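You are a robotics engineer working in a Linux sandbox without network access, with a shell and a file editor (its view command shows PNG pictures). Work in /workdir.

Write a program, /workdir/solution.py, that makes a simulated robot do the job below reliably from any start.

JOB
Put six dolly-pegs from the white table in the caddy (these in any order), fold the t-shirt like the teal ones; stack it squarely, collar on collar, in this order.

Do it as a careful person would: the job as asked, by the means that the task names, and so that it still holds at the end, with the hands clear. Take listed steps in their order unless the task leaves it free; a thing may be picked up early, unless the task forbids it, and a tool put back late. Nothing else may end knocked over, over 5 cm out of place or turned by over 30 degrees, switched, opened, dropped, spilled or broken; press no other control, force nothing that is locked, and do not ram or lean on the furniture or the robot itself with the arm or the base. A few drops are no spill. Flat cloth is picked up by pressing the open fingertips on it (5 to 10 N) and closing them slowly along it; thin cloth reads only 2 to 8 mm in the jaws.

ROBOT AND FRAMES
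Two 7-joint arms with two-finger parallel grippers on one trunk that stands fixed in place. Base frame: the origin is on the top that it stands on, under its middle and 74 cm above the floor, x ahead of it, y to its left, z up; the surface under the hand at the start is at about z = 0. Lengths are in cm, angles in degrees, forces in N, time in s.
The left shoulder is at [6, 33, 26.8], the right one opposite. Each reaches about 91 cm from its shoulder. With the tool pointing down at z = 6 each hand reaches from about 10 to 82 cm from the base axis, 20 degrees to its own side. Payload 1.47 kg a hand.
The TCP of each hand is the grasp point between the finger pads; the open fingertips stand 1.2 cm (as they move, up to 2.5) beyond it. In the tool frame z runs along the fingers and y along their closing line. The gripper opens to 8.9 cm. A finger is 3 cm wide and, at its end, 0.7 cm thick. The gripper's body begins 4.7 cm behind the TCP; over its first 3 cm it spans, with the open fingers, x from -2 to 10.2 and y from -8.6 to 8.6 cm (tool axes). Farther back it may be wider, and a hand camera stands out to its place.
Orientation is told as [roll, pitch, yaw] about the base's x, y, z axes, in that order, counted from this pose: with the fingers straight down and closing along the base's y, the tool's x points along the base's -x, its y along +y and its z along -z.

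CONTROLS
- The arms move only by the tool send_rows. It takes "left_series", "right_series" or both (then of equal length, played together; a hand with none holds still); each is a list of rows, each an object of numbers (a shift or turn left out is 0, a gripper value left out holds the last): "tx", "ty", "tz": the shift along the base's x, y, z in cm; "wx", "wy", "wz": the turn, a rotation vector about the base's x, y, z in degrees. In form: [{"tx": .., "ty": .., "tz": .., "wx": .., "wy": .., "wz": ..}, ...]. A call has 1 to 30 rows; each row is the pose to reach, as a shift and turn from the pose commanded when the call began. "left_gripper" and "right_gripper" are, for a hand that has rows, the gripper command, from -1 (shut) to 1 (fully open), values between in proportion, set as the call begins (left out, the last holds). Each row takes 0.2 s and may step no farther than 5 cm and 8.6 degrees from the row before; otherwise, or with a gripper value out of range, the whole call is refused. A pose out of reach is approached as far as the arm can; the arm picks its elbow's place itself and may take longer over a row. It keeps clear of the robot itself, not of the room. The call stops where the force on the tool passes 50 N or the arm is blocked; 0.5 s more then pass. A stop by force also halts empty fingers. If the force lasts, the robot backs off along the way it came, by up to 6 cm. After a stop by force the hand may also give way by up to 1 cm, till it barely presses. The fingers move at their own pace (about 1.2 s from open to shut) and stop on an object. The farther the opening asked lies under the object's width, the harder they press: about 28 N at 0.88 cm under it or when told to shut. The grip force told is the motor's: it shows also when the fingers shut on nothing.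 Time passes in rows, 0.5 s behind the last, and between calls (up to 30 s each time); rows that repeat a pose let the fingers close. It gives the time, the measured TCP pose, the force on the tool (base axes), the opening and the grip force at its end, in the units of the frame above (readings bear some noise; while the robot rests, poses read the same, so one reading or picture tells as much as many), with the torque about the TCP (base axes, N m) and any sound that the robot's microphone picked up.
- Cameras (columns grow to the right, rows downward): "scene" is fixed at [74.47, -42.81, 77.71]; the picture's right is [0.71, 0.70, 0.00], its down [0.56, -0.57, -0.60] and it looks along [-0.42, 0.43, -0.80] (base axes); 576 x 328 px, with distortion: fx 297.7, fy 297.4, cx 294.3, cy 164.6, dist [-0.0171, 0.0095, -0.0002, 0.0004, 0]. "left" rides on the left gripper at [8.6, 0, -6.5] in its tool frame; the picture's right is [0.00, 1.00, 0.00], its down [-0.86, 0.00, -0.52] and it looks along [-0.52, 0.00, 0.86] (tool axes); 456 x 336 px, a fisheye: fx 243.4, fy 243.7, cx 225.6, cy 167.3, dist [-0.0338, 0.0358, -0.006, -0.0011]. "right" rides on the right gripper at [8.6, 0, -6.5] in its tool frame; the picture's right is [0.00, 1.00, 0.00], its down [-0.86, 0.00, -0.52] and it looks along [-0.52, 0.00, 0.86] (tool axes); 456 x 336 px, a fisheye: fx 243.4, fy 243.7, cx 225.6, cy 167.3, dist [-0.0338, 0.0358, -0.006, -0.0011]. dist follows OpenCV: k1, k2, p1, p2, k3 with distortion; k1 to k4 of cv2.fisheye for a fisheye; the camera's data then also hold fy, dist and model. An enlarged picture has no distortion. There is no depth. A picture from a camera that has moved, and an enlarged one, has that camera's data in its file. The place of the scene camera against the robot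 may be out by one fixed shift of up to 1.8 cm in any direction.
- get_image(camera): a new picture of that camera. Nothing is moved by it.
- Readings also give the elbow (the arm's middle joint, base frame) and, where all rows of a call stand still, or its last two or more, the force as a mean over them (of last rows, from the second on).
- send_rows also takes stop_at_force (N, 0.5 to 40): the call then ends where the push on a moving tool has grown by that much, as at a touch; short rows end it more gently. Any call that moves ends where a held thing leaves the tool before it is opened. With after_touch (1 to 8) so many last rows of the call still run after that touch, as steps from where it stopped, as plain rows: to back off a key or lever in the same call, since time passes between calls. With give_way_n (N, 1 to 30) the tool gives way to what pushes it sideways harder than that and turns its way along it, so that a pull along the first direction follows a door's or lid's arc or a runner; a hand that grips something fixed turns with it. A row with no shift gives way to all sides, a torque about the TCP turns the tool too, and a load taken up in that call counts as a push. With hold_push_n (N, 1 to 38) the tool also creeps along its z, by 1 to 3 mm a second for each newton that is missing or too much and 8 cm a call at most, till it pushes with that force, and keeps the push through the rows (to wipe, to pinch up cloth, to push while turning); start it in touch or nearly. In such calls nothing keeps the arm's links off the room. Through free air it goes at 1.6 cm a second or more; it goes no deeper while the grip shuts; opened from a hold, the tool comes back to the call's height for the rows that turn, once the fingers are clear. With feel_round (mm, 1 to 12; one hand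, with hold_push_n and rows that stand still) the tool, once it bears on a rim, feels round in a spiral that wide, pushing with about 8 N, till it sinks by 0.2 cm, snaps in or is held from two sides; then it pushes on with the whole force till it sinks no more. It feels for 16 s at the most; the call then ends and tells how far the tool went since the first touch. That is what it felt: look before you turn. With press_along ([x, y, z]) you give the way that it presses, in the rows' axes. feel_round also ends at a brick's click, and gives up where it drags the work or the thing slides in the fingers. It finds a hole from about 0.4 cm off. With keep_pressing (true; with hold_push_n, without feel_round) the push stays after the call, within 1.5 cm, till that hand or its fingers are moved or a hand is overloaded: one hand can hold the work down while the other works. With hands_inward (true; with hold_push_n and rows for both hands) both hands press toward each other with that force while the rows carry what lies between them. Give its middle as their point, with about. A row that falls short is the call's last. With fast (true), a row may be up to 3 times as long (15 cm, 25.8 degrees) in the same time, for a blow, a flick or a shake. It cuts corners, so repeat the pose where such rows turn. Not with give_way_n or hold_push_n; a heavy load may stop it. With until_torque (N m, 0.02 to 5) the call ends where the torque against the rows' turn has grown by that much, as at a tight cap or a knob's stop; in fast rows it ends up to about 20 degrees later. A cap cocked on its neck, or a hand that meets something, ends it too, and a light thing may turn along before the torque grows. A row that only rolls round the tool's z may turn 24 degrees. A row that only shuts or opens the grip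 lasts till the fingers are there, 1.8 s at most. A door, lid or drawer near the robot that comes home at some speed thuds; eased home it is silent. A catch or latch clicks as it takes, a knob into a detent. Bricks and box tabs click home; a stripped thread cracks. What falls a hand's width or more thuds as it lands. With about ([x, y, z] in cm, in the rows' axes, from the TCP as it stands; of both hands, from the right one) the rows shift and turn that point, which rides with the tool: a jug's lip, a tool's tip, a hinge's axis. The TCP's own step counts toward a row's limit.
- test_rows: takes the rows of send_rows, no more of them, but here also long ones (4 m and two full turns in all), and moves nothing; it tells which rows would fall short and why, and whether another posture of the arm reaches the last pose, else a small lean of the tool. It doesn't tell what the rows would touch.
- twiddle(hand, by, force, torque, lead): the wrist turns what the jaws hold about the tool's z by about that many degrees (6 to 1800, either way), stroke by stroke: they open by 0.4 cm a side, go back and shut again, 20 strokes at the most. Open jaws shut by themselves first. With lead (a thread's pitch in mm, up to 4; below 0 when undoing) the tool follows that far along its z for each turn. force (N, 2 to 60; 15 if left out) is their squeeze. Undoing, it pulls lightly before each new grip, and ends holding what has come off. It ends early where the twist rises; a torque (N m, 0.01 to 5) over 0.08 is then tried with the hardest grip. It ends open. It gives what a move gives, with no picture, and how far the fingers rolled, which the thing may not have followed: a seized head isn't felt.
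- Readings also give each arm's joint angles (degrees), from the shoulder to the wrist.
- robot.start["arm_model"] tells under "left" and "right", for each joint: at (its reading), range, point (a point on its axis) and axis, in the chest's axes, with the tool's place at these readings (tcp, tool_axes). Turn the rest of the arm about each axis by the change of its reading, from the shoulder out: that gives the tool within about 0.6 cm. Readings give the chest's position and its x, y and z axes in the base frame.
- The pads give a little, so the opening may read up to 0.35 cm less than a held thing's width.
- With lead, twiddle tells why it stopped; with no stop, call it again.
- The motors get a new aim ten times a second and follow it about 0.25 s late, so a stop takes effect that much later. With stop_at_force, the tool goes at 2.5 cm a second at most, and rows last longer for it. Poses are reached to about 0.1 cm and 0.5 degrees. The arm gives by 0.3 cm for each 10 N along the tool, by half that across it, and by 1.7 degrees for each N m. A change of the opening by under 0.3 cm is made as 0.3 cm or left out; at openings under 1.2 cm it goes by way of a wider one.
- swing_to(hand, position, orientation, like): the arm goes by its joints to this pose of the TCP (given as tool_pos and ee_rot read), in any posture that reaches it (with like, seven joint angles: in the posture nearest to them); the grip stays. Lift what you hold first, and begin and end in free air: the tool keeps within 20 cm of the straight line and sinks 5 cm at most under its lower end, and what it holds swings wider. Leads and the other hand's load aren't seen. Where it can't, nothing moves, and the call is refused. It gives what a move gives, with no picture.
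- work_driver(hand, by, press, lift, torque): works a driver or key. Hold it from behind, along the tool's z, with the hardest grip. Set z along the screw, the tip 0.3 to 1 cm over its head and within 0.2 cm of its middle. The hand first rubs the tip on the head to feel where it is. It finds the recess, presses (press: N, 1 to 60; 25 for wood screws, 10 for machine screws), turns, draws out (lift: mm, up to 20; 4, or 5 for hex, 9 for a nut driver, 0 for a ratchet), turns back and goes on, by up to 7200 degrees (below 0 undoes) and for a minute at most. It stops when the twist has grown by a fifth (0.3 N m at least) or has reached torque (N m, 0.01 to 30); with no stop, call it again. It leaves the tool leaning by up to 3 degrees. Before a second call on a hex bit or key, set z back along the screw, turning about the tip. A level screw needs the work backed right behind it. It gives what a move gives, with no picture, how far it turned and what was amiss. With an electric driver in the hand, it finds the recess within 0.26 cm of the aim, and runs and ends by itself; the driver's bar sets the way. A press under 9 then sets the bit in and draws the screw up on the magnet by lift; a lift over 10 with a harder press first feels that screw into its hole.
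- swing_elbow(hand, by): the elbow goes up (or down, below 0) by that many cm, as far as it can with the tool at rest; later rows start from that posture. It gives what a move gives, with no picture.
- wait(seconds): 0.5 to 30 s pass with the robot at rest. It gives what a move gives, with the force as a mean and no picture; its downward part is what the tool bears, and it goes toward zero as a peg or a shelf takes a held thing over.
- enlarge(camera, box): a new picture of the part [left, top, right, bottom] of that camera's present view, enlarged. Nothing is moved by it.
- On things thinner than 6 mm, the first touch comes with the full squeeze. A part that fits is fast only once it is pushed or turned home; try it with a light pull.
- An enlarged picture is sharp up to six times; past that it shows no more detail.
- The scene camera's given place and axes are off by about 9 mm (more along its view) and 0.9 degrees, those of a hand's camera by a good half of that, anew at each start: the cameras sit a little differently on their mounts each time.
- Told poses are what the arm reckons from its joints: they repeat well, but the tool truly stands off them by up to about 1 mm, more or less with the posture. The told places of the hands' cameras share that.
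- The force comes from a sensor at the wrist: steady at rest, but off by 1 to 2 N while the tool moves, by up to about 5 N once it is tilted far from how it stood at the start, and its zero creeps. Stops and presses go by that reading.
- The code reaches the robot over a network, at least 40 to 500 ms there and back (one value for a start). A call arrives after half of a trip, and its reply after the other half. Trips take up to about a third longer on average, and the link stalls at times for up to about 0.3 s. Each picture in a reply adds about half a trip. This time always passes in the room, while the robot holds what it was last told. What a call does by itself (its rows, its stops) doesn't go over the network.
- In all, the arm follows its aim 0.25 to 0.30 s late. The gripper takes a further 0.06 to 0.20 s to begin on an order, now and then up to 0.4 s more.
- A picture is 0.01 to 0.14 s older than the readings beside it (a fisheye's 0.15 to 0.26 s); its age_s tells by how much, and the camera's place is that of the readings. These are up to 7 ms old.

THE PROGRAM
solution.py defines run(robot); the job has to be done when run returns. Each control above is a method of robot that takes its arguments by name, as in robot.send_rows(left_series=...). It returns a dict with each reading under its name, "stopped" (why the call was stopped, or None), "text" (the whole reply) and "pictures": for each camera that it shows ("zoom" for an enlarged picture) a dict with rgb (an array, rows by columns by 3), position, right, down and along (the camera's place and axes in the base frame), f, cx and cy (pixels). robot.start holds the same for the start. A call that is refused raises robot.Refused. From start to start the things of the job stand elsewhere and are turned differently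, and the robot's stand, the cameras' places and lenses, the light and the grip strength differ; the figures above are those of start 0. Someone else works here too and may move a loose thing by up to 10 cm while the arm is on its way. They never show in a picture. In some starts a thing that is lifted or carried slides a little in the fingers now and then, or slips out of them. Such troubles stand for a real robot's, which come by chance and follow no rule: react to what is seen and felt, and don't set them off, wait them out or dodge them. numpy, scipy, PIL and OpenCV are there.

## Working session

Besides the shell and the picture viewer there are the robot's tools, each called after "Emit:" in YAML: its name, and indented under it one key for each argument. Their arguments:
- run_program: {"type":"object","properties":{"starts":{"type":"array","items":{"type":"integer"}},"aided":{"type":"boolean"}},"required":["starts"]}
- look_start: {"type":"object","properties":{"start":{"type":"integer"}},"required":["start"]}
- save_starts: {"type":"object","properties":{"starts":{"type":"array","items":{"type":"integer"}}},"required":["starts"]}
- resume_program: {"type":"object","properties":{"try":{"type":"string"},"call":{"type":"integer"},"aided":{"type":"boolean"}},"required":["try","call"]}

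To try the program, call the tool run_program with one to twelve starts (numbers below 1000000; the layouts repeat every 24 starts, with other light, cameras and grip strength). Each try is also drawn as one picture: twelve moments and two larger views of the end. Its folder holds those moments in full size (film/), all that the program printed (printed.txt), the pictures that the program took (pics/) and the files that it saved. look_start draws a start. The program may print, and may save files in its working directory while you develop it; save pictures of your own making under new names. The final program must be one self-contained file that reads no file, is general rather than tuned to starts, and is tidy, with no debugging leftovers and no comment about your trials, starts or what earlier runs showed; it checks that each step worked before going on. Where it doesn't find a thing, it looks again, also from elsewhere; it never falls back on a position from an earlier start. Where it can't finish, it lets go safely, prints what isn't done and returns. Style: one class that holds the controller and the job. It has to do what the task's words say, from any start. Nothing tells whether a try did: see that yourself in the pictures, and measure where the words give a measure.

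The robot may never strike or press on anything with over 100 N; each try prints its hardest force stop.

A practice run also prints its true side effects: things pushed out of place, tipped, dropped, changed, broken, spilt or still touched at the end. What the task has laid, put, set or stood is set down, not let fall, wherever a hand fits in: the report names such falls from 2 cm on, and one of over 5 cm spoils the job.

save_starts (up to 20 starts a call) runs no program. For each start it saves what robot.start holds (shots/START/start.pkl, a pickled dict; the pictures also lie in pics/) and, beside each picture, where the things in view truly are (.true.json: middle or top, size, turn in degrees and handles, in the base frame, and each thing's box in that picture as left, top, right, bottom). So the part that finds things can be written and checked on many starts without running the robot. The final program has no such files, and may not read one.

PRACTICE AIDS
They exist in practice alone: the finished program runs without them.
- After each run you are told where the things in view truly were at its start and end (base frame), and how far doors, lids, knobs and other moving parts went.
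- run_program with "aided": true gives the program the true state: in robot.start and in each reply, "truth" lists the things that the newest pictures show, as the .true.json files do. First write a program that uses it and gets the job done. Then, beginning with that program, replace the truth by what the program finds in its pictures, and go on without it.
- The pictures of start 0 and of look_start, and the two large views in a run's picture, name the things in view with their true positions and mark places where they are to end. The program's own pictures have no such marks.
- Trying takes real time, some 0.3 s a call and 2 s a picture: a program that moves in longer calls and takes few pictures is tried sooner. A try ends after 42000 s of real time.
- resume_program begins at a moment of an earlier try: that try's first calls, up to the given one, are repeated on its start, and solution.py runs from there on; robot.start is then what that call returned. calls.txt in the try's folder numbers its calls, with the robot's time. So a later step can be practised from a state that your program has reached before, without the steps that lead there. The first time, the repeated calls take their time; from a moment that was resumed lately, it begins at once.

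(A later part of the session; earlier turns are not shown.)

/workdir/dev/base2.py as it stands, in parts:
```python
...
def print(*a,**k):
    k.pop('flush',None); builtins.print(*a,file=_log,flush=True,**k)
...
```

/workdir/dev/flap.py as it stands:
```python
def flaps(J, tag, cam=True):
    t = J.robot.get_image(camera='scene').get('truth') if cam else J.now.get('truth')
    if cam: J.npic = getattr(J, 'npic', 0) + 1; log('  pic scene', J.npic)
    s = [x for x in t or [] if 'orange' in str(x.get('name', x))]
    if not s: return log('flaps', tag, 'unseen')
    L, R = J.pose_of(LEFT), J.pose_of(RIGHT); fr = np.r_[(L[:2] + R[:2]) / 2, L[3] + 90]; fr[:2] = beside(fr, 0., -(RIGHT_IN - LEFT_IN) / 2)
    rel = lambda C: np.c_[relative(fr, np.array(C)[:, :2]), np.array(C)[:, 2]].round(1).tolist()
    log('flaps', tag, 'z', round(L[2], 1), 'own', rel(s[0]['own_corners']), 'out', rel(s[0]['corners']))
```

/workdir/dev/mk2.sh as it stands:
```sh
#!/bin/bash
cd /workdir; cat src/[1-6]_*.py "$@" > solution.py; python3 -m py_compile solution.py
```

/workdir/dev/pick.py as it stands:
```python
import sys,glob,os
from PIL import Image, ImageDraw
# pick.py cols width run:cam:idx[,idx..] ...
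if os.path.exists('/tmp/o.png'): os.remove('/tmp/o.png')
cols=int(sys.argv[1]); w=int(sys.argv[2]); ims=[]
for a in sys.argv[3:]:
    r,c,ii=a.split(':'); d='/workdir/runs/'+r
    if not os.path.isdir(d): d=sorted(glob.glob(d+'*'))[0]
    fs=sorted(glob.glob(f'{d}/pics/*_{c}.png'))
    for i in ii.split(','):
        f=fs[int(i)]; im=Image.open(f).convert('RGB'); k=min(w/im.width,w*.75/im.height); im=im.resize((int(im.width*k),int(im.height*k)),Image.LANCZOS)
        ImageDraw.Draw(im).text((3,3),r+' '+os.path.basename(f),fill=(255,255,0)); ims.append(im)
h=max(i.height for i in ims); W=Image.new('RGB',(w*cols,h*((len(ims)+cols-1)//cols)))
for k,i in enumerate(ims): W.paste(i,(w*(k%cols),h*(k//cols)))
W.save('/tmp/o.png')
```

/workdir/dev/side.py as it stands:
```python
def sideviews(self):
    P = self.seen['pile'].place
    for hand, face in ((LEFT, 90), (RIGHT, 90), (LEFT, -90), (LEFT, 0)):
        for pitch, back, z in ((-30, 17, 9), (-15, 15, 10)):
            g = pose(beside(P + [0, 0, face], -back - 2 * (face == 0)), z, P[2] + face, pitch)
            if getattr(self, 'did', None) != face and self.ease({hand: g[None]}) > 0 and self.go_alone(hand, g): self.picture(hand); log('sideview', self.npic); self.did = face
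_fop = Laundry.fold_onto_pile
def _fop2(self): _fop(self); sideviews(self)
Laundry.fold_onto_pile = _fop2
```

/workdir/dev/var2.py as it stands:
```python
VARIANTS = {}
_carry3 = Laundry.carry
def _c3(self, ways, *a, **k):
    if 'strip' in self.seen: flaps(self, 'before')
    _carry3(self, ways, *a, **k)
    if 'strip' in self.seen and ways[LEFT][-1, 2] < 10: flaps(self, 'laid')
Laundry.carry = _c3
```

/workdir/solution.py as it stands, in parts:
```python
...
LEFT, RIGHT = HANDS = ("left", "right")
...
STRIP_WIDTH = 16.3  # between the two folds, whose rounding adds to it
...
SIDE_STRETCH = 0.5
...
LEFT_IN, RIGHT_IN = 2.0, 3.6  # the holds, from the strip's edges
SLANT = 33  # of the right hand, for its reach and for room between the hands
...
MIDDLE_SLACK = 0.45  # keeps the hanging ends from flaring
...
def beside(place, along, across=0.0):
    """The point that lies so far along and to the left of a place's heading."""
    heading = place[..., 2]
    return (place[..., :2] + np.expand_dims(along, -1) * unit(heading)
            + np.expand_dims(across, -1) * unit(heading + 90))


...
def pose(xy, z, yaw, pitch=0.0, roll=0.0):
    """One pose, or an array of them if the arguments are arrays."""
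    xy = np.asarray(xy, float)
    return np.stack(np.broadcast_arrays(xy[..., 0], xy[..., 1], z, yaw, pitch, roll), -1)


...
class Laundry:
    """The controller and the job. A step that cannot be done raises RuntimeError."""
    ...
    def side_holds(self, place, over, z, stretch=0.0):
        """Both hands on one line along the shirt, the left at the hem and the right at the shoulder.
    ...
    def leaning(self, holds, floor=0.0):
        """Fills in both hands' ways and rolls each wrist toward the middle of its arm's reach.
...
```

```bash
cd /workdir; d=$(ls -d runs/* | tail -1); grep "flaps\|Error" $d/log.txt | cut -c1-300; python3 dev/pick.py 5 380 $(basename $d):zoom:-9,-8,-7,-6,-5,-4,-3,-2,-1
```

```text
flaps pinched z 0.8 own [[17.8, -2.1, 0.2], [17.3, 4.0, 0.2], [-9.1, -3.4, 0.1], [-10.1, 6.4, 0.5]] out [[17.2, -8.4, 1.3], [16.8, 9.7, 0.8], [-18.7, 8.0, 0.7], [-18.6, -7.7, 0.9]]
flaps x z 26.4 own [[2.1, -4.6, 8.6], [1.4, 4.1, 8.4], [1.0, -2.1, 12.8], [-1.1, 6.3, 13.6]] out [[4.7, -9.3, 10.5], [3.5, 9.1, 9.3], [-4.2, 8.1, 7.7], [-4.5, -8.0, 8.1]]
flaps x z 26.4 own [[1.8, -4.4, 8.6], [1.4, 3.9, 8.4], [0.6, -2.1, 12.8], [-1.2, 6.1, 13.6]] out [[4.3, -9.2, 10.4], [4.6, 8.3, 9.7], [-4.4, 7.9, 7.8], [-5.7, -8.1, 8.6]]
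flaps x z 26.4 own [[2.0, -4.8, 8.7], [0.9, 3.9, 8.3], [1.1, -2.0, 12.8], [-1.6, 6.2, 13.6]] out [[5.1, -9.3, 10.7], [2.6, 9.0, 9.1], [-5.2, 8.2, 8.0], [-4.4, -7.8, 8.1]]
flaps x z 26.4 own [[2.9, -3.4, 8.8], [1.2, 3.9, 8.3], [0.4, -1.8, 12.7], [-1.6, 6.1, 13.6]] out [[4.0, -8.7, 10.1], [4.4, 8.2, 9.6], [-4.9, 8.0, 7.9], [-3.6, -7.3, 8.1]]
flaps x z 26.4 own [[2.3, -5.6, 9.9], [1.5, 3.8, 8.3], [1.2, -2.8, 13.2], [-1.3, 5.2, 14.0]] out [[4.3, -10.6, 12.1], [4.2, 7.9, 9.4], [-4.3, 7.0, 9.4], [-4.4, -9.1, 9.8]]
flaps x z 26.4 own [[2.1, -4.8, 7.1], [0.8, 4.7, 8.2], [0.7, -1.3, 12.2], [-0.4, 5.7, 11.6]] out [[4.3, -8.8, 8.9], [3.7, 9.6, 9.5], [-5.0, 9.0, 8.1], [-3.8, -7.3, 6.7]]
flaps x z 26.4 own [[1.8, -4.9, 8.4], [1.0, 4.0, 8.2], [-0.0, -2.2, 12.7], [-1.2, 4.1, 12.0]] out [[4.8, -9.6, 10.4], [4.0, 8.5, 9.4], [-4.7, 7.9, 7.8], [-2.6, -8.6, 9.1]]
flaps x z 26.4 own [[0.9, -5.1, 8.4], [1.1, 3.9, 8.2], [0.4, -2.4, 12.6], [-0.9, 4.2, 12.2]] out [[2.9, -9.6, 10.3], [3.2, 8.9, 9.1], [-4.1, 8.5, 9.3], [-4.2, -8.4, 8.4]]
flaps x z 26.5 own [[1.5, -4.9, 8.3], [1.1, 4.3, 8.3], [0.5, -2.1, 12.6], [-0.8, 4.6, 12.2]] out [[3.6, -9.9, 10.2], [3.1, 9.3, 9.3], [-4.6, 8.3, 7.9], [-3.9, -8.2, 7.9]]
```

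View /tmp/o.png

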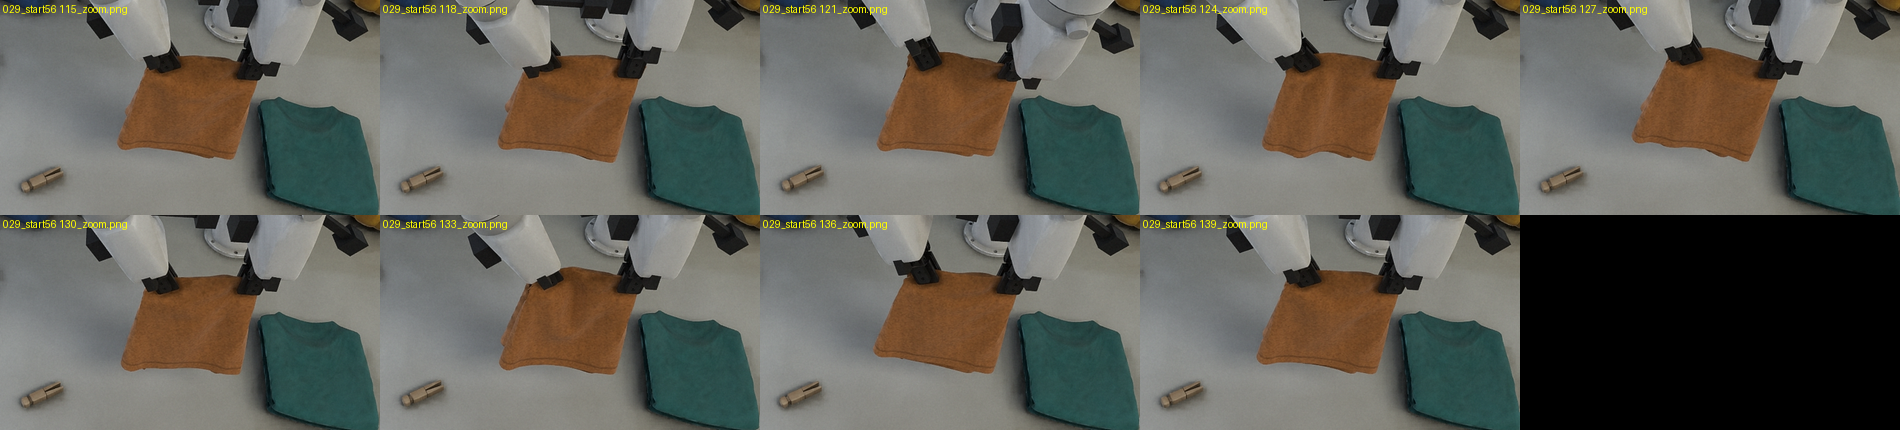

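```bash
cd /workdir; grep -l teal shots/*/pics/*.true.json shots/*/*.true.json 2>/dev/null | head -3; grep -rh -o '{[^{}]*teal[^{}]*}' shots | sort -u | head -4; grep -rh -o '{[^{}]*orange[^{}]*}' shots | head -1; python3 dev/neat.py 028 48 49 51 52 54 56 58 62 64 65 69 71
```

```text
{"name": "small orange t-shirt", "centre": [45.4, 24.0, 0.2], "corners": [[68.5, 7.3, 0.2], [68.6, 40.6, 0.2], [33.9, 49.2, 0.3], [33.9, -1.2, 0.3]], "top_z": 0.8, "own_corners": [[68.5, 7.3, 0.2], [68.6, 40.6, 0.2], [33.9, 49.2, 0.3], [33.9, -1.2, 0.3]], "lies_open": 1.0, "neck": [25.1, 24.0, 0.2], "box": [318, 188, 496, 332]}
```

View /tmp/o.png

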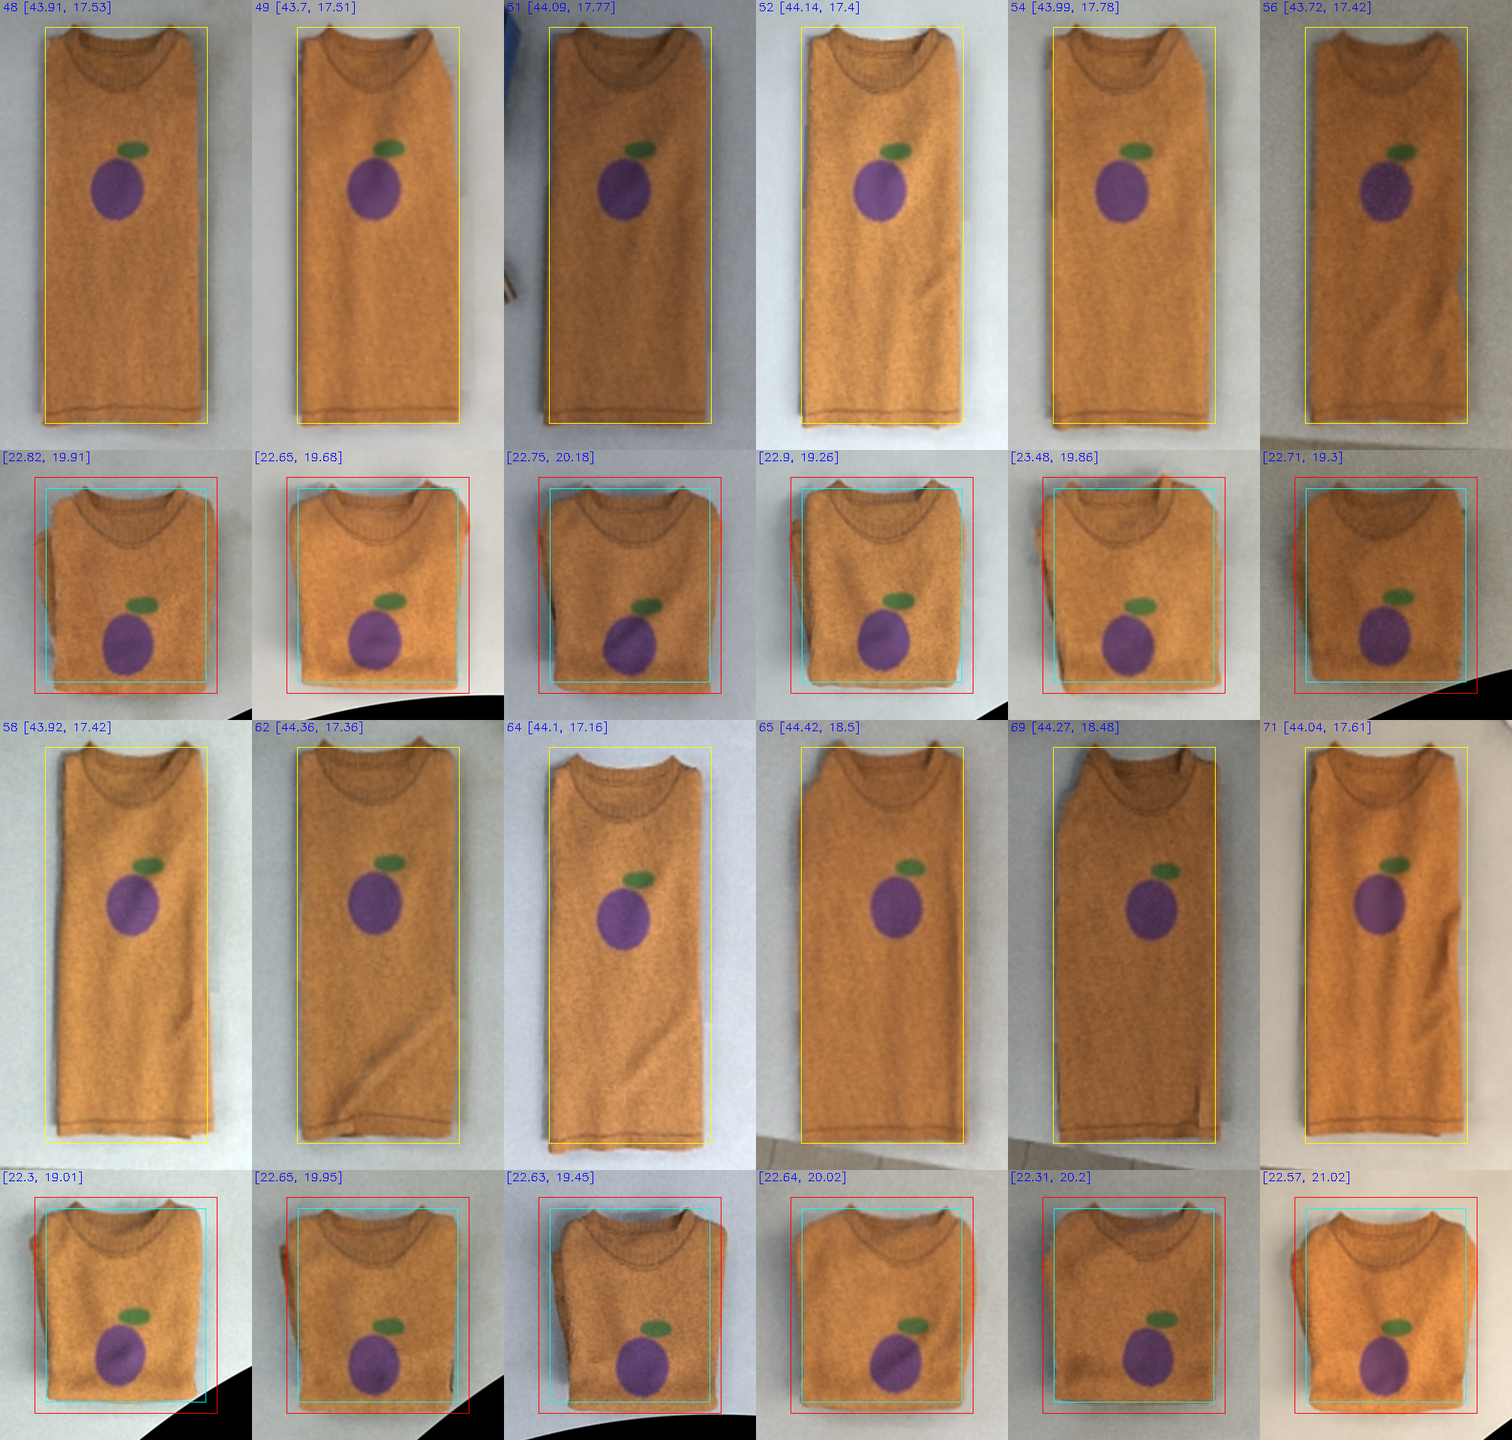

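```bash
cd /workdir; find . -name "*.true.json" | wc -l; grep -rl teal --include=*.json . | head -3; python3 - <<'E'
import glob,pickle
for s in range(24):
    for f in glob.glob(f'/workdir/shots/{s}/**/*true*',recursive=True):
        t=open(f).read()
        if 'teal' in t: i=t.index('teal'); print(s,t[i-20:i+300])
E
grep -h "TRUTH\|teal" runs/0*/log.txt runs/0*/printed.txt 2>/dev/null | grep teal | head -2 | cut -c1-600
```

```text
72
{'name': 'folded teal t-shirt', 'centre': [35.4, 64.8, 3.1], 'size': [18.9, 22.9, 2.1], 'yaw': 100.0, 'tilt': 0, 'foot_top_z': [2.1, 4.2]}
{'name': 'folded teal t-shirt', 'centre': [46.6, 58.1, 3.1], 'size': [18.9, 22.9, 2.1], 'yaw': 70.0, 'tilt': 0, 'foot_top_z': [2.1, 4.2]}
```

```bash
cd /workdir; cat > dev/var3.py <<'E'
NARROW, SKEW, TWIST = 0.0, 0.0, 0.0
def lifting(self, strip):
    shirt = self.seen["shirt"]
    places = shirt.place + (strip - shirt.place) * np.array([[0.05], [0.35], [1]])
    heights = np.array([10, 24, (shirt.size[1] + STRIP_WIDTH) / 2 + 0.8])
    return self.leaning(self.side_holds(places, np.array([0.1, 0.2 - .08 * NARROW, 0.2 - .08 * NARROW]), heights, SIDE_STRETCH))
def zigzag(self, strip):
    heights = np.array([(self.seen["shirt"].size[1] + STRIP_WIDTH) / 2 - 0.9, STRIP_WIDTH + 0.5 - .7 * NARROW, 1])
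    return self.leaning(self.side_holds(strip, np.array([0.22 - .08 * NARROW, 1.08 - .04 * NARROW, 0.03]), heights, SIDE_STRETCH))
def middle_holds(self, place, along, z, slack=0.0, across=0.0):
    half = ((self.seen["strip"].waist if "strip" in self.seen else STRIP_WIDTH) - slack) / 2
    yaw, corner = place[..., 2] - 90, 1.2 * np.sin(np.radians(SLANT))
    up = np.clip(slack / MIDDLE_SLACK, 0, 1); sk = SKEW * (1 - up); dy = -np.degrees(sk / 11)
    return {LEFT: pose(beside(place, along + sk / 2, across + half - LEFT_IN), z, yaw + dy),
            RIGHT: pose(beside(place, along - sk / 2, across - half + RIGHT_IN), z + corner, yaw + dy, SLANT + TWIST * up)}
Laundry.lifting, Laundry.zigzag, Laundry.middle_holds = lifting, zigzag, middle_holds
VARIANTS = {}
for _l, _v in {0: (1, .5, 0), 1: (.6, .5, 0), 3: (1, .5, 4), 4: (.6, .9, 0), 6: (1, .5, 4), 8: (1, .5, 0), 10: (.6, .5, 4), 14: (1, .9, 0), 16: (.6, .5, 0), 17: (1, .5, 0), 21: (1, .5, 4), 23: (1, .9, 0)}.items():
    VARIANTS[_l] = dict(zip(('NARROW', 'SKEW', 'TWIST'), _v))
E
bash dev/mk2.sh dev/log.py dev/side.py dev/flap.py dev/var.py dev/var2.py dev/var3.py && tail -3 solution.py
```

```text
VARIANTS = {}
for _l, _v in {0: (1, .5, 0), 1: (.6, .5, 0), 3: (1, .5, 4), 4: (.6, .9, 0), 6: (1, .5, 4), 8: (1, .5, 0), 10: (.6, .5, 4), 14: (1, .9, 0), 16: (.6, .5, 0), 17: (1, .5, 0), 21: (1, .5, 4), 23: (1, .9, 0)}.items():
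    VARIANTS[_l] = dict(zip(('NARROW', 'SKEW', 'TWIST'), _v))
```

Emit:
run_program:
  starts: [64,54,48,62,69,65,51,49,56,58,52,71]
  aided: true

```text
start 64: the program ran to its end; ended at 198 s after 113 calls; force stops 0; side effects: tee pile was pushed out of place; picture: runs/030_start64/film.png
truly, at the start (base frame, cm): dolly-peg middle [56.9, -24.2, 0.8], turned 98.0 degrees; caddy top [23.0, -33.0, 0.4], turned 109.0 degrees; dolly-peg middle [20.4, -16.8, 0.8], turned -105.0 degrees; dolly-peg middle [53.0, -35.4, 0.8], turned -29.0 degrees; dolly-peg middle [41.6, -23.9, 0.8], turned -161.0 degrees; dolly-peg middle [68.4, -10.6, 0.8], turned -127.0 degrees; dolly-peg middle [68.7, -27.3, 0.8], turned 36.0 degrees; small orange t-shirt middle [39.7, 18.6, 0.2], its own corners (two of the hem, then the upper outer ends) [[63.2, 2.5, 0.2], [62.5, 35.7, 0.2], [27.7, 43.5, 0.3], [28.8, -6.9, 0.3]], the middle of its top edge [19.4, 18.1, 0.2], 100% lying open; caddy middle [23.0, -33.0, 2.5], turned 109.0 degrees
truly, at the end (base frame, cm): dolly-peg middle [56.9, -24.2, 0.8], turned 98.0 degrees; caddy top [23.0, -33.0, 0.4], turned 109.0 degrees; dolly-peg middle [20.4, -16.8, 0.8], turned -105.0 degrees; dolly-peg middle [53.0, -35.4, 0.8], turned -29.0 degrees; dolly-peg middle [41.6, -23.9, 0.8], turned -161.0 degrees; dolly-peg middle [68.4, -10.6, 0.8], turned -127.0 degrees; dolly-peg middle [68.7, -27.3, 0.8], turned 36.0 degrees; small orange t-shirt middle [50.3, 34.6, 5.4], its own corners (two of the hem, then the upper outer ends) [[41.4, 33.3, 5.5], [41.7, 37.9, 4.5], [44.2, 31.8, 5.1], [43.8, 38.5, 5.6]], the middle of its top edge [39.2, 33.8, 4.3], 28% lying open; folded teal t-shirt middle [49.4, 35.0,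 3.1], turned 87.0 degrees; folded teal t-shirt middle [48.5, 35.5, 1.0], turned 86.0 degrees; caddy middle [23.0, -33.0, 2.5], turned 109.0 degrees

start 54: the program ran to its end; ended at 216 s after 108 calls; force stops 0; side effects: tee pile was pushed out of place; picture: runs/030_start54/film.png
truly, at the start (base frame, cm): dolly-peg middle [46.3, -32.3, 0.8], turned -93.0 degrees; caddy top [25.1, -29.2, 0.4], turned 94.0 degrees; dolly-peg middle [54.6, -13.1, 0.8], turned -83.0 degrees; dolly-peg middle [22.9, -14.5, 0.8], turned -42.0 degrees; dolly-peg middle [48.3, -23.2, 0.8], turned -134.0 degrees; dolly-peg middle [16.6, -6.0, 0.8], turned 41.0 degrees; dolly-peg middle [10.1, -18.5, 0.8], turned -45.0 degrees; small orange t-shirt middle [38.4, 24.0, 0.2], its own corners (two of the hem, then the upper outer ends) [[61.1, 6.8, 0.2], [62.0, 40.0, 0.2], [27.6, 49.5, 0.3], [26.3, -0.9, 0.3]], the middle of its top edge [18.1, 24.5, 0.2], 100% lying open; caddy middle [25.1, -29.2, 2.5], turned 94.0 degrees
truly, at the end (base frame, cm): dolly-peg middle [46.3, -32.3, 0.8], turned -93.0 degrees; caddy top [25.1, -29.2, 0.4], turned 94.0 degrees; dolly-peg middle [54.6, -13.1, 0.8], turned -83.0 degrees; dolly-peg middle [22.9, -14.5, 0.8], turned -42.0 degrees; dolly-peg middle [48.3, -23.2, 0.8], turned -134.0 degrees; dolly-peg middle [16.6, -6.0, 0.8], turned 41.0 degrees; dolly-peg middle [10.1, -18.5, 0.8], turned -45.0 degrees; small orange t-shirt middle [36.4, 47.5, 5.6], its own corners (two of the hem, then the upper outer ends) [[26.9, 44.9, 5.0], [28.2, 51.7, 5.1], [30.6, 47.1, 4.7], [32.8, 53.6, 6.9]], the middle of its top edge [25.0, 48.6, 4.4], 28% lying open; folded teal t-shirt middle [35.3, 47.8, 3.1], turned 81.0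 degrees; folded teal t-shirt middle [34.5, 48.9, 1.0], turned 80.0 degrees; caddy middle [25.1, -29.2, 2.5], turned 94.0 degrees

start 48: the program ran to its end; ended at 202 s after 110 calls; force stops 0; side effects: tee pile was pushed out of place; picture: runs/030_start48/film.png
truly, at the start (base frame, cm): dolly-peg middle [61.3, -26.0, 0.8], turned -85.0 degrees; caddy top [47.9, -12.6, 0.4], turned -35.0 degrees; dolly-peg middle [26.6, -22.9, 0.8], turned -155.0 degrees; dolly-peg middle [18.4, -21.4, 0.8], turned 49.0 degrees; dolly-peg middle [44.2, -29.1, 0.8], turned -132.0 degrees; dolly-peg middle [61.1, -18.4, 0.8], turned -173.0 degrees; dolly-peg middle [8.2, 7.7, 0.8], turned 14.0 degrees; small orange t-shirt middle [40.4, 24.0, 0.2], its own corners (two of the hem, then the upper outer ends) [[63.5, 7.3, 0.2], [63.6, 40.6, 0.2], [28.9, 49.2, 0.3], [28.9, -1.2, 0.3]], the middle of its top edge [20.1, 24.0, 0.2], 100% lying open; caddy middle [47.9, -12.6, 2.5], turned -35.0 degrees
truly, at the end (base frame, cm): dolly-peg middle [61.3, -26.0, 0.8], turned -85.0 degrees; caddy top [47.9, -12.6, 0.4], turned -35.0 degrees; dolly-peg middle [26.6, -22.9, 0.8], turned -155.0 degrees; dolly-peg middle [18.4, -21.4, 0.8], turned 49.0 degrees; dolly-peg middle [44.2, -29.1, 0.8], turned -132.0 degrees; dolly-peg middle [61.1, -18.4, 0.8], turned -173.0 degrees; dolly-peg middle [8.2, 7.7, 0.8], turned 14.0 degrees; small orange t-shirt middle [41.7, 45.4, 5.5], its own corners (two of the hem, then the upper outer ends) [[32.1, 44.0, 5.5], [33.2, 49.9, 5.3], [36.1, 42.6, 5.3], [38.0, 52.3, 6.5]], the middle of its top edge [30.5, 47.3, 4.3], 26% lying open; folded teal t-shirt middle [40.4, 45.5, 3.1], turned 80.0 degrees; folded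 teal t-shirt middle [39.8, 46.5, 1.0], turned 79.0 degrees

start 62: the program ran to its end; ended at 197 s after 112 calls; force stops 0; side effects: tee pile was pushed out of place; picture: runs/030_start62/film.png
truly, at the start (base frame, cm): dolly-peg middle [30.7, -17.8, 0.8], turned 121.0 degrees; caddy top [14.5, -15.3, 0.4], turned -172.0 degrees; dolly-peg middle [18.7, -29.9, 0.8], turned 99.0 degrees; dolly-peg middle [56.1, -34.5, 0.8], turned 176.0 degrees; dolly-peg middle [52.2, -20.4, 0.8], turned 152.0 degrees; dolly-peg middle [38.7, -37.1, 0.8], turned -164.0 degrees; dolly-peg middle [52.4, -37.4, 0.8], turned 4.0 degrees; small orange t-shirt middle [34.5, 16.0, 0.2], its own corners (two of the hem, then the upper outer ends) [[58.6, 0.7, 0.2], [56.6, 33.9, 0.2], [21.6, 40.5, 0.3], [24.5, -9.9, 0.3]], the middle of its top edge [14.2, 14.8, 0.2], 100% lying open
truly, at the end (base frame, cm): dolly-peg middle [30.7, -17.8, 0.8], turned 121.0 degrees; caddy top [14.5, -15.3, 0.4], turned -172.0 degrees; dolly-peg middle [18.7, -29.9, 0.8], turned 99.0 degrees; dolly-peg middle [56.1, -34.5, 0.8], turned 176.0 degrees; dolly-peg middle [52.2, -20.4, 0.8], turned 152.0 degrees; dolly-peg middle [38.7, -37.1, 0.8], turned -164.0 degrees; dolly-peg middle [52.4, -37.4, 0.8], turned 4.0 degrees; small orange t-shirt middle [35.1, 48.7, 5.4], its own corners (two of the hem, then the upper outer ends) [[24.8, 46.1, 5.6], [26.3, 52.5, 5.1], [30.4, 47.8, 4.6], [31.4, 55.2, 5.8]], the middle of its top edge [23.9, 50.3, 4.3], 27% lying open; folded teal t-shirt middle [33.8, 48.8, 3.1], turned 82.0 degrees; folded teal t-shirt middle [32.7, 49.9, 1.0], turned 81.0 degrees; yellow pumpkin middle [-13.0, 63.0, 7.9], turned -75.0 degrees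; striped squash middle [-17.0, 43.0, 5.1], turned -35.0 degrees

start 69: the program ran to its end; ended at 189 s after 101 calls; force stops 0; side effects: tee pile was pushed out of place; picture: runs/030_start69/film.png
truly, at the start (base frame, cm): dolly-peg middle [41.3, -52.0, 0.8], turned 40.0 degrees; caddy top [33.3, -38.5, 0.4], turned 101.0 degrees; dolly-peg middle [-0.1, -51.0, 0.8], turned -63.0 degrees; dolly-peg middle [19.8, -61.7, 0.8], turned 40.0 degrees; dolly-peg middle [5.4, -64.2, 0.8], turned -4.0 degrees; dolly-peg middle [50.3, -55.3, 0.8], turned -89.0 degrees; dolly-peg middle [22.6, -54.1, 0.8], turned -73.0 degrees; small orange t-shirt middle [30.4, -6.0, 0.2], its own corners (two of the hem, then the upper outer ends) [[53.5, -22.7, 0.2], [53.5, 10.6, 0.2], [18.9, 19.2, 0.3], [18.9, -31.2, 0.3]], the middle of its top edge [10.1, -6.0, 0.2], 100% lying open; caddy middle [33.3, -38.5, 2.5], turned 101.0 degrees
truly, at the end (base frame, cm): dolly-peg middle [41.3, -52.0, 0.8], turned 40.0 degrees; caddy top [33.3, -38.5, 0.4], turned 101.0 degrees; dolly-peg middle [-0.1, -51.0, 0.8], turned -63.0 degrees; dolly-peg middle [19.8, -61.7, 0.8], turned 40.0 degrees; dolly-peg middle [5.4, -64.2, 0.8], turned -4.0 degrees; dolly-peg middle [50.3, -55.3, 0.8], turned -89.0 degrees; dolly-peg middle [22.6, -54.1, 0.8], turned -73.0 degrees; small orange t-shirt middle [35.9, 26.4, 5.6], its own corners (two of the hem, then the upper outer ends) [[26.4, 23.2, 5.1], [28.2, 29.8, 5.3], [29.0, 21.5, 7.3], [32.0, 30.1, 5.2]], the middle of its top edge [24.8, 26.5, 4.3], 27% lying open; folded teal t-shirt middle [34.9, 26.4, 3.1], turned 81.0 degrees; folded teal t-shirt middle [34.0, 27.4, 1.0], turned 79.0 degrees; caddy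 middle [33.3, -38.5, 2.5], turned 101.0 degrees

start 65: the program ran to its end; ended at 187 s after 103 calls; force stops 0; side effects: tee pile was pushed out of place; picture: runs/030_start65/film.png
truly, at the start (base frame, cm): dolly-peg middle [48.1, -42.3, 0.8], turned 134.0 degrees; caddy top [8.9, -57.4, 0.4], turned 55.0 degrees; dolly-peg middle [33.9, -60.4, 0.8], turned -143.0 degrees; dolly-peg middle [37.1, -48.6, 0.8], turned -134.0 degrees; dolly-peg middle [21.7, -58.9, 0.8], turned 180.0 degrees; dolly-peg middle [45.2, -60.6, 0.8], turned 41.0 degrees; dolly-peg middle [25.1, -46.5, 0.8], turned 157.0 degrees; small orange t-shirt middle [29.0, -6.2, 0.2], its own corners (two of the hem, then the upper outer ends) [[52.0, -23.1, 0.2], [52.3, 10.2, 0.2], [17.8, 19.2, 0.3], [17.2, -31.3, 0.3]], the middle of its top edge [8.7, -6.0, 0.2], 100% lying open; caddy middle [8.9, -57.4, 2.5], turned 55.0 degrees; folded teal t-shirt middle [37.9, 34.4, 3.1], turned 63.0 degrees; folded teal t-shirt middle [37.1, 34.0, 1.0], turned 60.0 degrees
truly, at the end (base frame, cm): dolly-peg middle [48.1, -42.3, 0.8], turned 134.0 degrees; caddy top [8.9, -57.4, 0.4], turned 55.0 degrees; dolly-peg middle [33.9, -60.4, 0.8], turned -143.0 degrees; dolly-peg middle [37.1, -48.6, 0.8], turned -134.0 degrees; dolly-peg middle [21.7, -58.9, 0.8], turned 180.0 degrees; dolly-peg middle [45.2, -60.6, 0.8], turned 41.0 degrees; dolly-peg middle [25.1, -46.5, 0.8], turned 157.0 degrees; small orange t-shirt middle [37.0, 25.5, 5.7], its own corners (two of the hem, then the upper outer ends) [[28.3, 24.0, 6.3], [29.8, 30.9, 5.0], [31.1, 20.1, 6.5], [33.0, 31.0, 5.7]], the middle of its top edge [25.6, 24.9, 4.6], 27% lying open; folded teal t-shirt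 middle [35.8, 25.9, 3.1], turned 77.0 degrees; folded teal t-shirt middle [34.9, 26.8, 1.0], turned 75.0 degrees; caddy middle [8.9, -57.4, 2.5], turned 55.0 degrees

start 51: the program ran to its end; ended at 166 s after 94 calls; force stops 0; side effects: tee pile was pushed out of place; picture: runs/030_start51/film.png
truly, at the start (base frame, cm): dolly-peg middle [8.3, -23.1, 0.8], turned -136.0 degrees; caddy top [24.9, -8.3, 0.4], turned 170.0 degrees; dolly-peg middle [53.5, -20.6, 0.8], turned -109.0 degrees; dolly-peg middle [45.9, -2.8, 0.8], turned 120.0 degrees; dolly-peg middle [43.3, -24.4, 0.8], turned -82.0 degrees; dolly-peg middle [33.2, -32.9, 0.8], turned 170.0 degrees; dolly-peg middle [55.8, -30.5, 0.8], turned -104.0 degrees; small orange t-shirt middle [45.4, 24.0, 0.2], its own corners (two of the hem, then the upper outer ends) [[68.5, 7.3, 0.2], [68.5, 40.6, 0.2], [33.9, 49.2, 0.3], [33.9, -1.2, 0.3]], the middle of its top edge [25.1, 24.0, 0.2], 100% lying open; caddy middle [24.9, -8.3, 2.5], turned 170.0 degrees
truly, at the end (base frame, cm): dolly-peg middle [8.3, -23.1, 0.8], turned -136.0 degrees; caddy top [24.9, -8.3, 0.4], turned 170.0 degrees; dolly-peg middle [53.5, -20.6, 0.8], turned -109.0 degrees; dolly-peg middle [45.9, -2.8, 0.8], turned 120.0 degrees; dolly-peg middle [43.3, -24.4, 0.8], turned -82.0 degrees; dolly-peg middle [33.2, -32.9, 0.8], turned 170.0 degrees; dolly-peg middle [55.8, -30.5, 0.8], turned -104.0 degrees; small orange t-shirt middle [50.3, 35.3, 5.3], its own corners (two of the hem, then the upper outer ends) [[41.9, 28.3, 5.0], [41.0, 37.9, 5.0], [44.3, 32.3, 5.2], [45.7, 42.2, 6.3]], the middle of its top edge [38.4, 36.0, 4.3], 29% lying open; folded teal t-shirt middle [48.9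, 35.2, 3.1], turned 90.0 degrees; folded teal t-shirt middle [48.0, 35.5, 1.0], turned 89.0 degrees
Not done: folding (the shirt does not lie squarely on the pile).

start 49: the program ran to its end; ended at 199 s after 101 calls; force stops 0; side effects: tee pile was pushed out of place; picture: runs/030_start49/film.png
truly, at the start (base frame, cm): dolly-peg middle [24.4, -37.5, 0.8], turned 129.0 degrees; caddy top [29.8, -21.9, 0.4], turned -87.0 degrees; dolly-peg middle [48.0, -25.6, 0.8], turned -155.0 degrees; dolly-peg middle [67.2, -26.4, 0.8], turned 165.0 degrees; dolly-peg middle [56.4, -40.4, 0.8], turned 94.0 degrees; dolly-peg middle [53.3, -32.8, 0.8], turned -90.0 degrees; dolly-peg middle [63.0, -14.9, 0.8], turned -48.0 degrees; small orange t-shirt middle [46.5, 16.4, 0.2], its own corners (two of the hem, then the upper outer ends) [[68.8, -1.4, 0.2], [70.5, 31.9, 0.2], [36.3, 42.2, 0.3], [33.8, -8.2, 0.3]], the middle of its top edge [26.2, 17.5, 0.2], 100% lying open; caddy middle [29.8, -21.9, 2.5], turned -87.0 degrees
truly, at the end (base frame, cm): dolly-peg middle [24.4, -37.5, 0.8], turned 129.0 degrees; caddy top [29.8, -21.9, 0.4], turned -87.0 degrees; dolly-peg middle [48.0, -25.6, 0.8], turned -155.0 degrees; dolly-peg middle [67.2, -26.4, 0.8], turned 165.0 degrees; dolly-peg middle [56.4, -40.4, 0.8], turned 94.0 degrees; dolly-peg middle [53.3, -32.8, 0.8], turned -90.0 degrees; dolly-peg middle [63.0, -14.9, 0.8], turned -48.0 degrees; small orange t-shirt middle [40.1, 41.7, 5.4], its own corners (two of the hem, then the upper outer ends) [[33.1, 39.1, 6.0], [30.8, 43.3, 5.0], [35.0, 39.2, 5.2], [33.7, 46.6, 5.9]], the middle of its top edge [28.9, 40.0, 4.3], 27% lying open; folded teal t-shirt middle [38.9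, 41.4, 3.1], turned 96.0 degrees; folded teal t-shirt middle [37.8, 41.1, 1.0], turned 96.0 degrees; yellow pumpkin middle [-3.0, 63.0, 7.9], turned -75.0 degrees

start 56: the program ran to its end; ended at 219 s after 114 calls; force stops 0; side effects: tee pile was pushed out of place; picture: runs/030_start56/film.png
truly, at the start (base frame, cm): dolly-peg middle [20.5, -27.6, 0.8], turned -44.0 degrees; caddy top [1.9, -16.1, 0.4], turned -110.0 degrees; dolly-peg middle [51.7, -4.3, 0.8], turned -145.0 degrees; dolly-peg middle [61.6, -24.9, 0.8], turned -94.0 degrees; dolly-peg middle [41.3, -19.5, 0.8], turned 151.0 degrees; dolly-peg middle [26.9, -19.2, 0.8], turned -93.0 degrees; dolly-peg middle [50.1, -31.5, 0.8], turned 56.0 degrees; small orange t-shirt middle [42.2, 23.9, 0.2], its own corners (two of the hem, then the upper outer ends) [[66.0, 8.2, 0.2], [64.6, 41.5, 0.2], [29.6, 48.6, 0.3], [31.8, -1.8, 0.3]], the middle of its top edge [21.9, 23.0, 0.2], 100% lying open
truly, at the end (base frame, cm): dolly-peg middle [20.5, -27.6, 0.8], turned -44.0 degrees; caddy top [1.9, -16.1, 0.4], turned -110.0 degrees; dolly-peg middle [51.7, -4.3, 0.8], turned -145.0 degrees; dolly-peg middle [61.6, -24.9, 0.8], turned -94.0 degrees; dolly-peg middle [41.3, -19.5, 0.8], turned 151.0 degrees; dolly-peg middle [26.9, -19.2, 0.8], turned -93.0 degrees; dolly-peg middle [50.1, -31.5, 0.8], turned 56.0 degrees; small orange t-shirt middle [38.7, 43.5, 5.5], its own corners (two of the hem, then the upper outer ends) [[30.0, 39.1, 5.3], [29.3, 45.4, 5.0], [32.8, 38.8, 5.6], [33.6, 49.5, 6.2]], the middle of its top edge [27.7, 42.5, 4.3], 26% lying open; folded teal t-shirt middle [37.4, 43.3, 3.1], turned 95.0 degrees; folded teal t-shirt middle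 [36.3, 43.2, 1.0], turned 94.0 degrees; yellow pumpkin middle [-8.0, 68.0, 7.9], turned -75.0 degrees

start 58: the program ran to its end; ended at 199 s after 108 calls; force stops 0; side effects: tee pile was pushed out of place; picture: runs/030_start58/film.png
truly, at the start (base frame, cm): dolly-peg middle [40.8, -10.0, 0.8], turned -34.0 degrees; caddy top [17.8, -8.4, 0.4], turned -75.0 degrees; dolly-peg middle [59.5, -23.7, 0.8], turned 148.0 degrees; dolly-peg middle [53.3, -4.9, 0.8], turned -108.0 degrees; dolly-peg middle [32.3, -21.9, 0.8], turned -50.0 degrees; dolly-peg middle [52.8, -14.9, 0.8], turned 158.0 degrees; dolly-peg middle [44.9, -26.9, 0.8], turned -92.0 degrees; small orange t-shirt middle [40.4, 25.0, 0.2], its own corners (two of the hem, then the upper outer ends) [[63.7, 8.6, 0.2], [63.3, 41.9, 0.2], [28.6, 50.1, 0.3], [29.3, -0.4, 0.3]], the middle of its top edge [20.1, 24.7, 0.2], 100% lying open; caddy middle [17.8, -8.4, 2.5], turned -75.0 degrees
truly, at the end (base frame, cm): dolly-peg middle [40.8, -10.0, 0.8], turned -34.0 degrees; dolly-peg middle [59.5, -23.7, 0.8], turned 148.0 degrees; dolly-peg middle [53.3, -4.9, 0.8], turned -108.0 degrees; dolly-peg middle [32.3, -21.9, 0.8], turned -50.0 degrees; dolly-peg middle [52.8, -14.9, 0.8], turned 158.0 degrees; dolly-peg middle [44.9, -26.9, 0.8], turned -92.0 degrees; small orange t-shirt middle [36.2, 47.0, 5.4], its own corners (two of the hem, then the upper outer ends) [[27.3, 43.2, 5.1], [27.9, 49.7, 5.9], [30.7, 44.4, 5.1], [30.6, 52.2, 5.9]], the middle of its top edge [24.8, 47.6, 4.3], 28% lying open; folded teal t-shirt middle [34.6, 47.2, 3.1], turned 88.0 degrees; folded teal t-shirt middle [33.7, 47.7, 1.0], turned 87.0 degrees; yellow pumpkin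 middle [-8.0, 68.0, 7.9], turned -75.0 degrees

start 52: the program ran to its end; ended at 191 s after 100 calls; force stops 0; side effects: tee pile was pushed out of place; picture: runs/030_start52/film.png
truly, at the start (base frame, cm): dolly-peg middle [52.6, -33.0, 0.8], turned 123.0 degrees; caddy top [12.6, -12.8, 0.4], turned 169.0 degrees; dolly-peg middle [38.9, -29.2, 0.8], turned -18.0 degrees; dolly-peg middle [25.6, -20.9, 0.8], turned -9.0 degrees; dolly-peg middle [61.1, -11.1, 0.8], turned 41.0 degrees; dolly-peg middle [61.6, -35.4, 0.8], turned 165.0 degrees; dolly-peg middle [68.7, -22.1, 0.8], turned 17.0 degrees; small orange t-shirt middle [47.2, 19.4, 0.2], its own corners (two of the hem, then the upper outer ends) [[70.6, 3.1, 0.2], [70.0, 36.4, 0.2], [35.3, 44.4, 0.3], [36.2, -6.0, 0.3]], the middle of its top edge [26.9, 19.0, 0.2], 100% lying open; caddy middle [12.6, -12.8, 2.5], turned 169.0 degrees
truly, at the end (base frame, cm): dolly-peg middle [52.6, -33.0, 0.8], turned 123.0 degrees; caddy top [12.6, -12.8, 0.4], turned 169.0 degrees; dolly-peg middle [38.9, -29.2, 0.8], turned -18.0 degrees; dolly-peg middle [25.6, -20.9, 0.8], turned -9.0 degrees; dolly-peg middle [61.1, -11.1, 0.8], turned 41.0 degrees; dolly-peg middle [61.6, -35.4, 0.8], turned 165.0 degrees; dolly-peg middle [68.7, -22.1, 0.8], turned 17.0 degrees; small orange t-shirt middle [48.9, 42.1, 5.4], its own corners (two of the hem, then the upper outer ends) [[38.6, 40.7, 5.1], [40.9, 46.8, 5.0], [43.7, 42.3, 4.9], [45.8, 49.0, 5.7]], the middle of its top edge [37.7, 45.6, 4.3], 27% lying open; folded teal t-shirt middle [47.6, 42.8, 3.1], turned 71.0 degrees; folded teal t-shirt middle [46.9, 43.3, 1.0], turned 70.0 degrees; yellow pumpkin middle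 [-3.0, 63.0, 7.9], turned -75.0 degrees; striped squash middle [-7.0, 43.0, 5.1], turned -35.0 degrees

start 71: the program ran to its end; ended at 188 s after 105 calls; force stops 0; side effects: tee pile was pushed out of place; picture: runs/030_start71/film.png
truly, at the start (base frame, cm): dolly-peg middle [49.5, -31.9, 0.8], turned 75.0 degrees; caddy top [8.6, -16.4, 0.4], turned -98.0 degrees; dolly-peg middle [30.9, -15.4, 0.8], turned 19.0 degrees; dolly-peg middle [26.3, -24.6, 0.8], turned -36.0 degrees; dolly-peg middle [34.7, -27.7, 0.8], turned 78.0 degrees; dolly-peg middle [54.0, -8.5, 0.8], turned 91.0 degrees; dolly-peg middle [45.2, -22.5, 0.8], turned -173.0 degrees; small orange t-shirt middle [35.0, 17.3, 0.2], its own corners (two of the hem, then the upper outer ends) [[59.2, 2.1, 0.2], [57.0, 35.4, 0.2], [21.9, 41.7, 0.3], [25.2, -8.7, 0.3]], the middle of its top edge [14.7, 16.0, 0.2], 100% lying open
truly, at the end (base frame, cm): dolly-peg middle [49.5, -31.9, 0.8], turned 75.0 degrees; caddy top [8.6, -16.4, 0.4], turned -98.0 degrees; dolly-peg middle [30.9, -15.4, 0.8], turned 19.0 degrees; dolly-peg middle [26.3, -24.6, 0.8], turned -36.0 degrees; dolly-peg middle [34.7, -27.7, 0.8], turned 78.0 degrees; dolly-peg middle [54.0, -8.5, 0.8], turned 91.0 degrees; dolly-peg middle [45.2, -22.5, 0.8], turned -173.0 degrees; small orange t-shirt middle [38.6, 47.5, 5.5], its own corners (two of the hem, then the upper outer ends) [[28.6, 45.6, 5.4], [29.6, 52.3, 4.8], [33.9, 45.2, 4.9], [35.1, 54.4, 5.8]], the middle of its top edge [27.5, 49.6, 4.3], 27% lying open; folded teal t-shirt middle [37.3, 47.8, 3.1], turned 77.0 degrees; folded teal t-shirt middle [36.5, 48.7, 1.0], turned 76.0 degrees; yellow pumpkin middle [-13.0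, 63.0, 7.9], turned -75.0 degrees; striped squash middle [-17.0, 43.0, 5.1], turned -35.0 degrees
```

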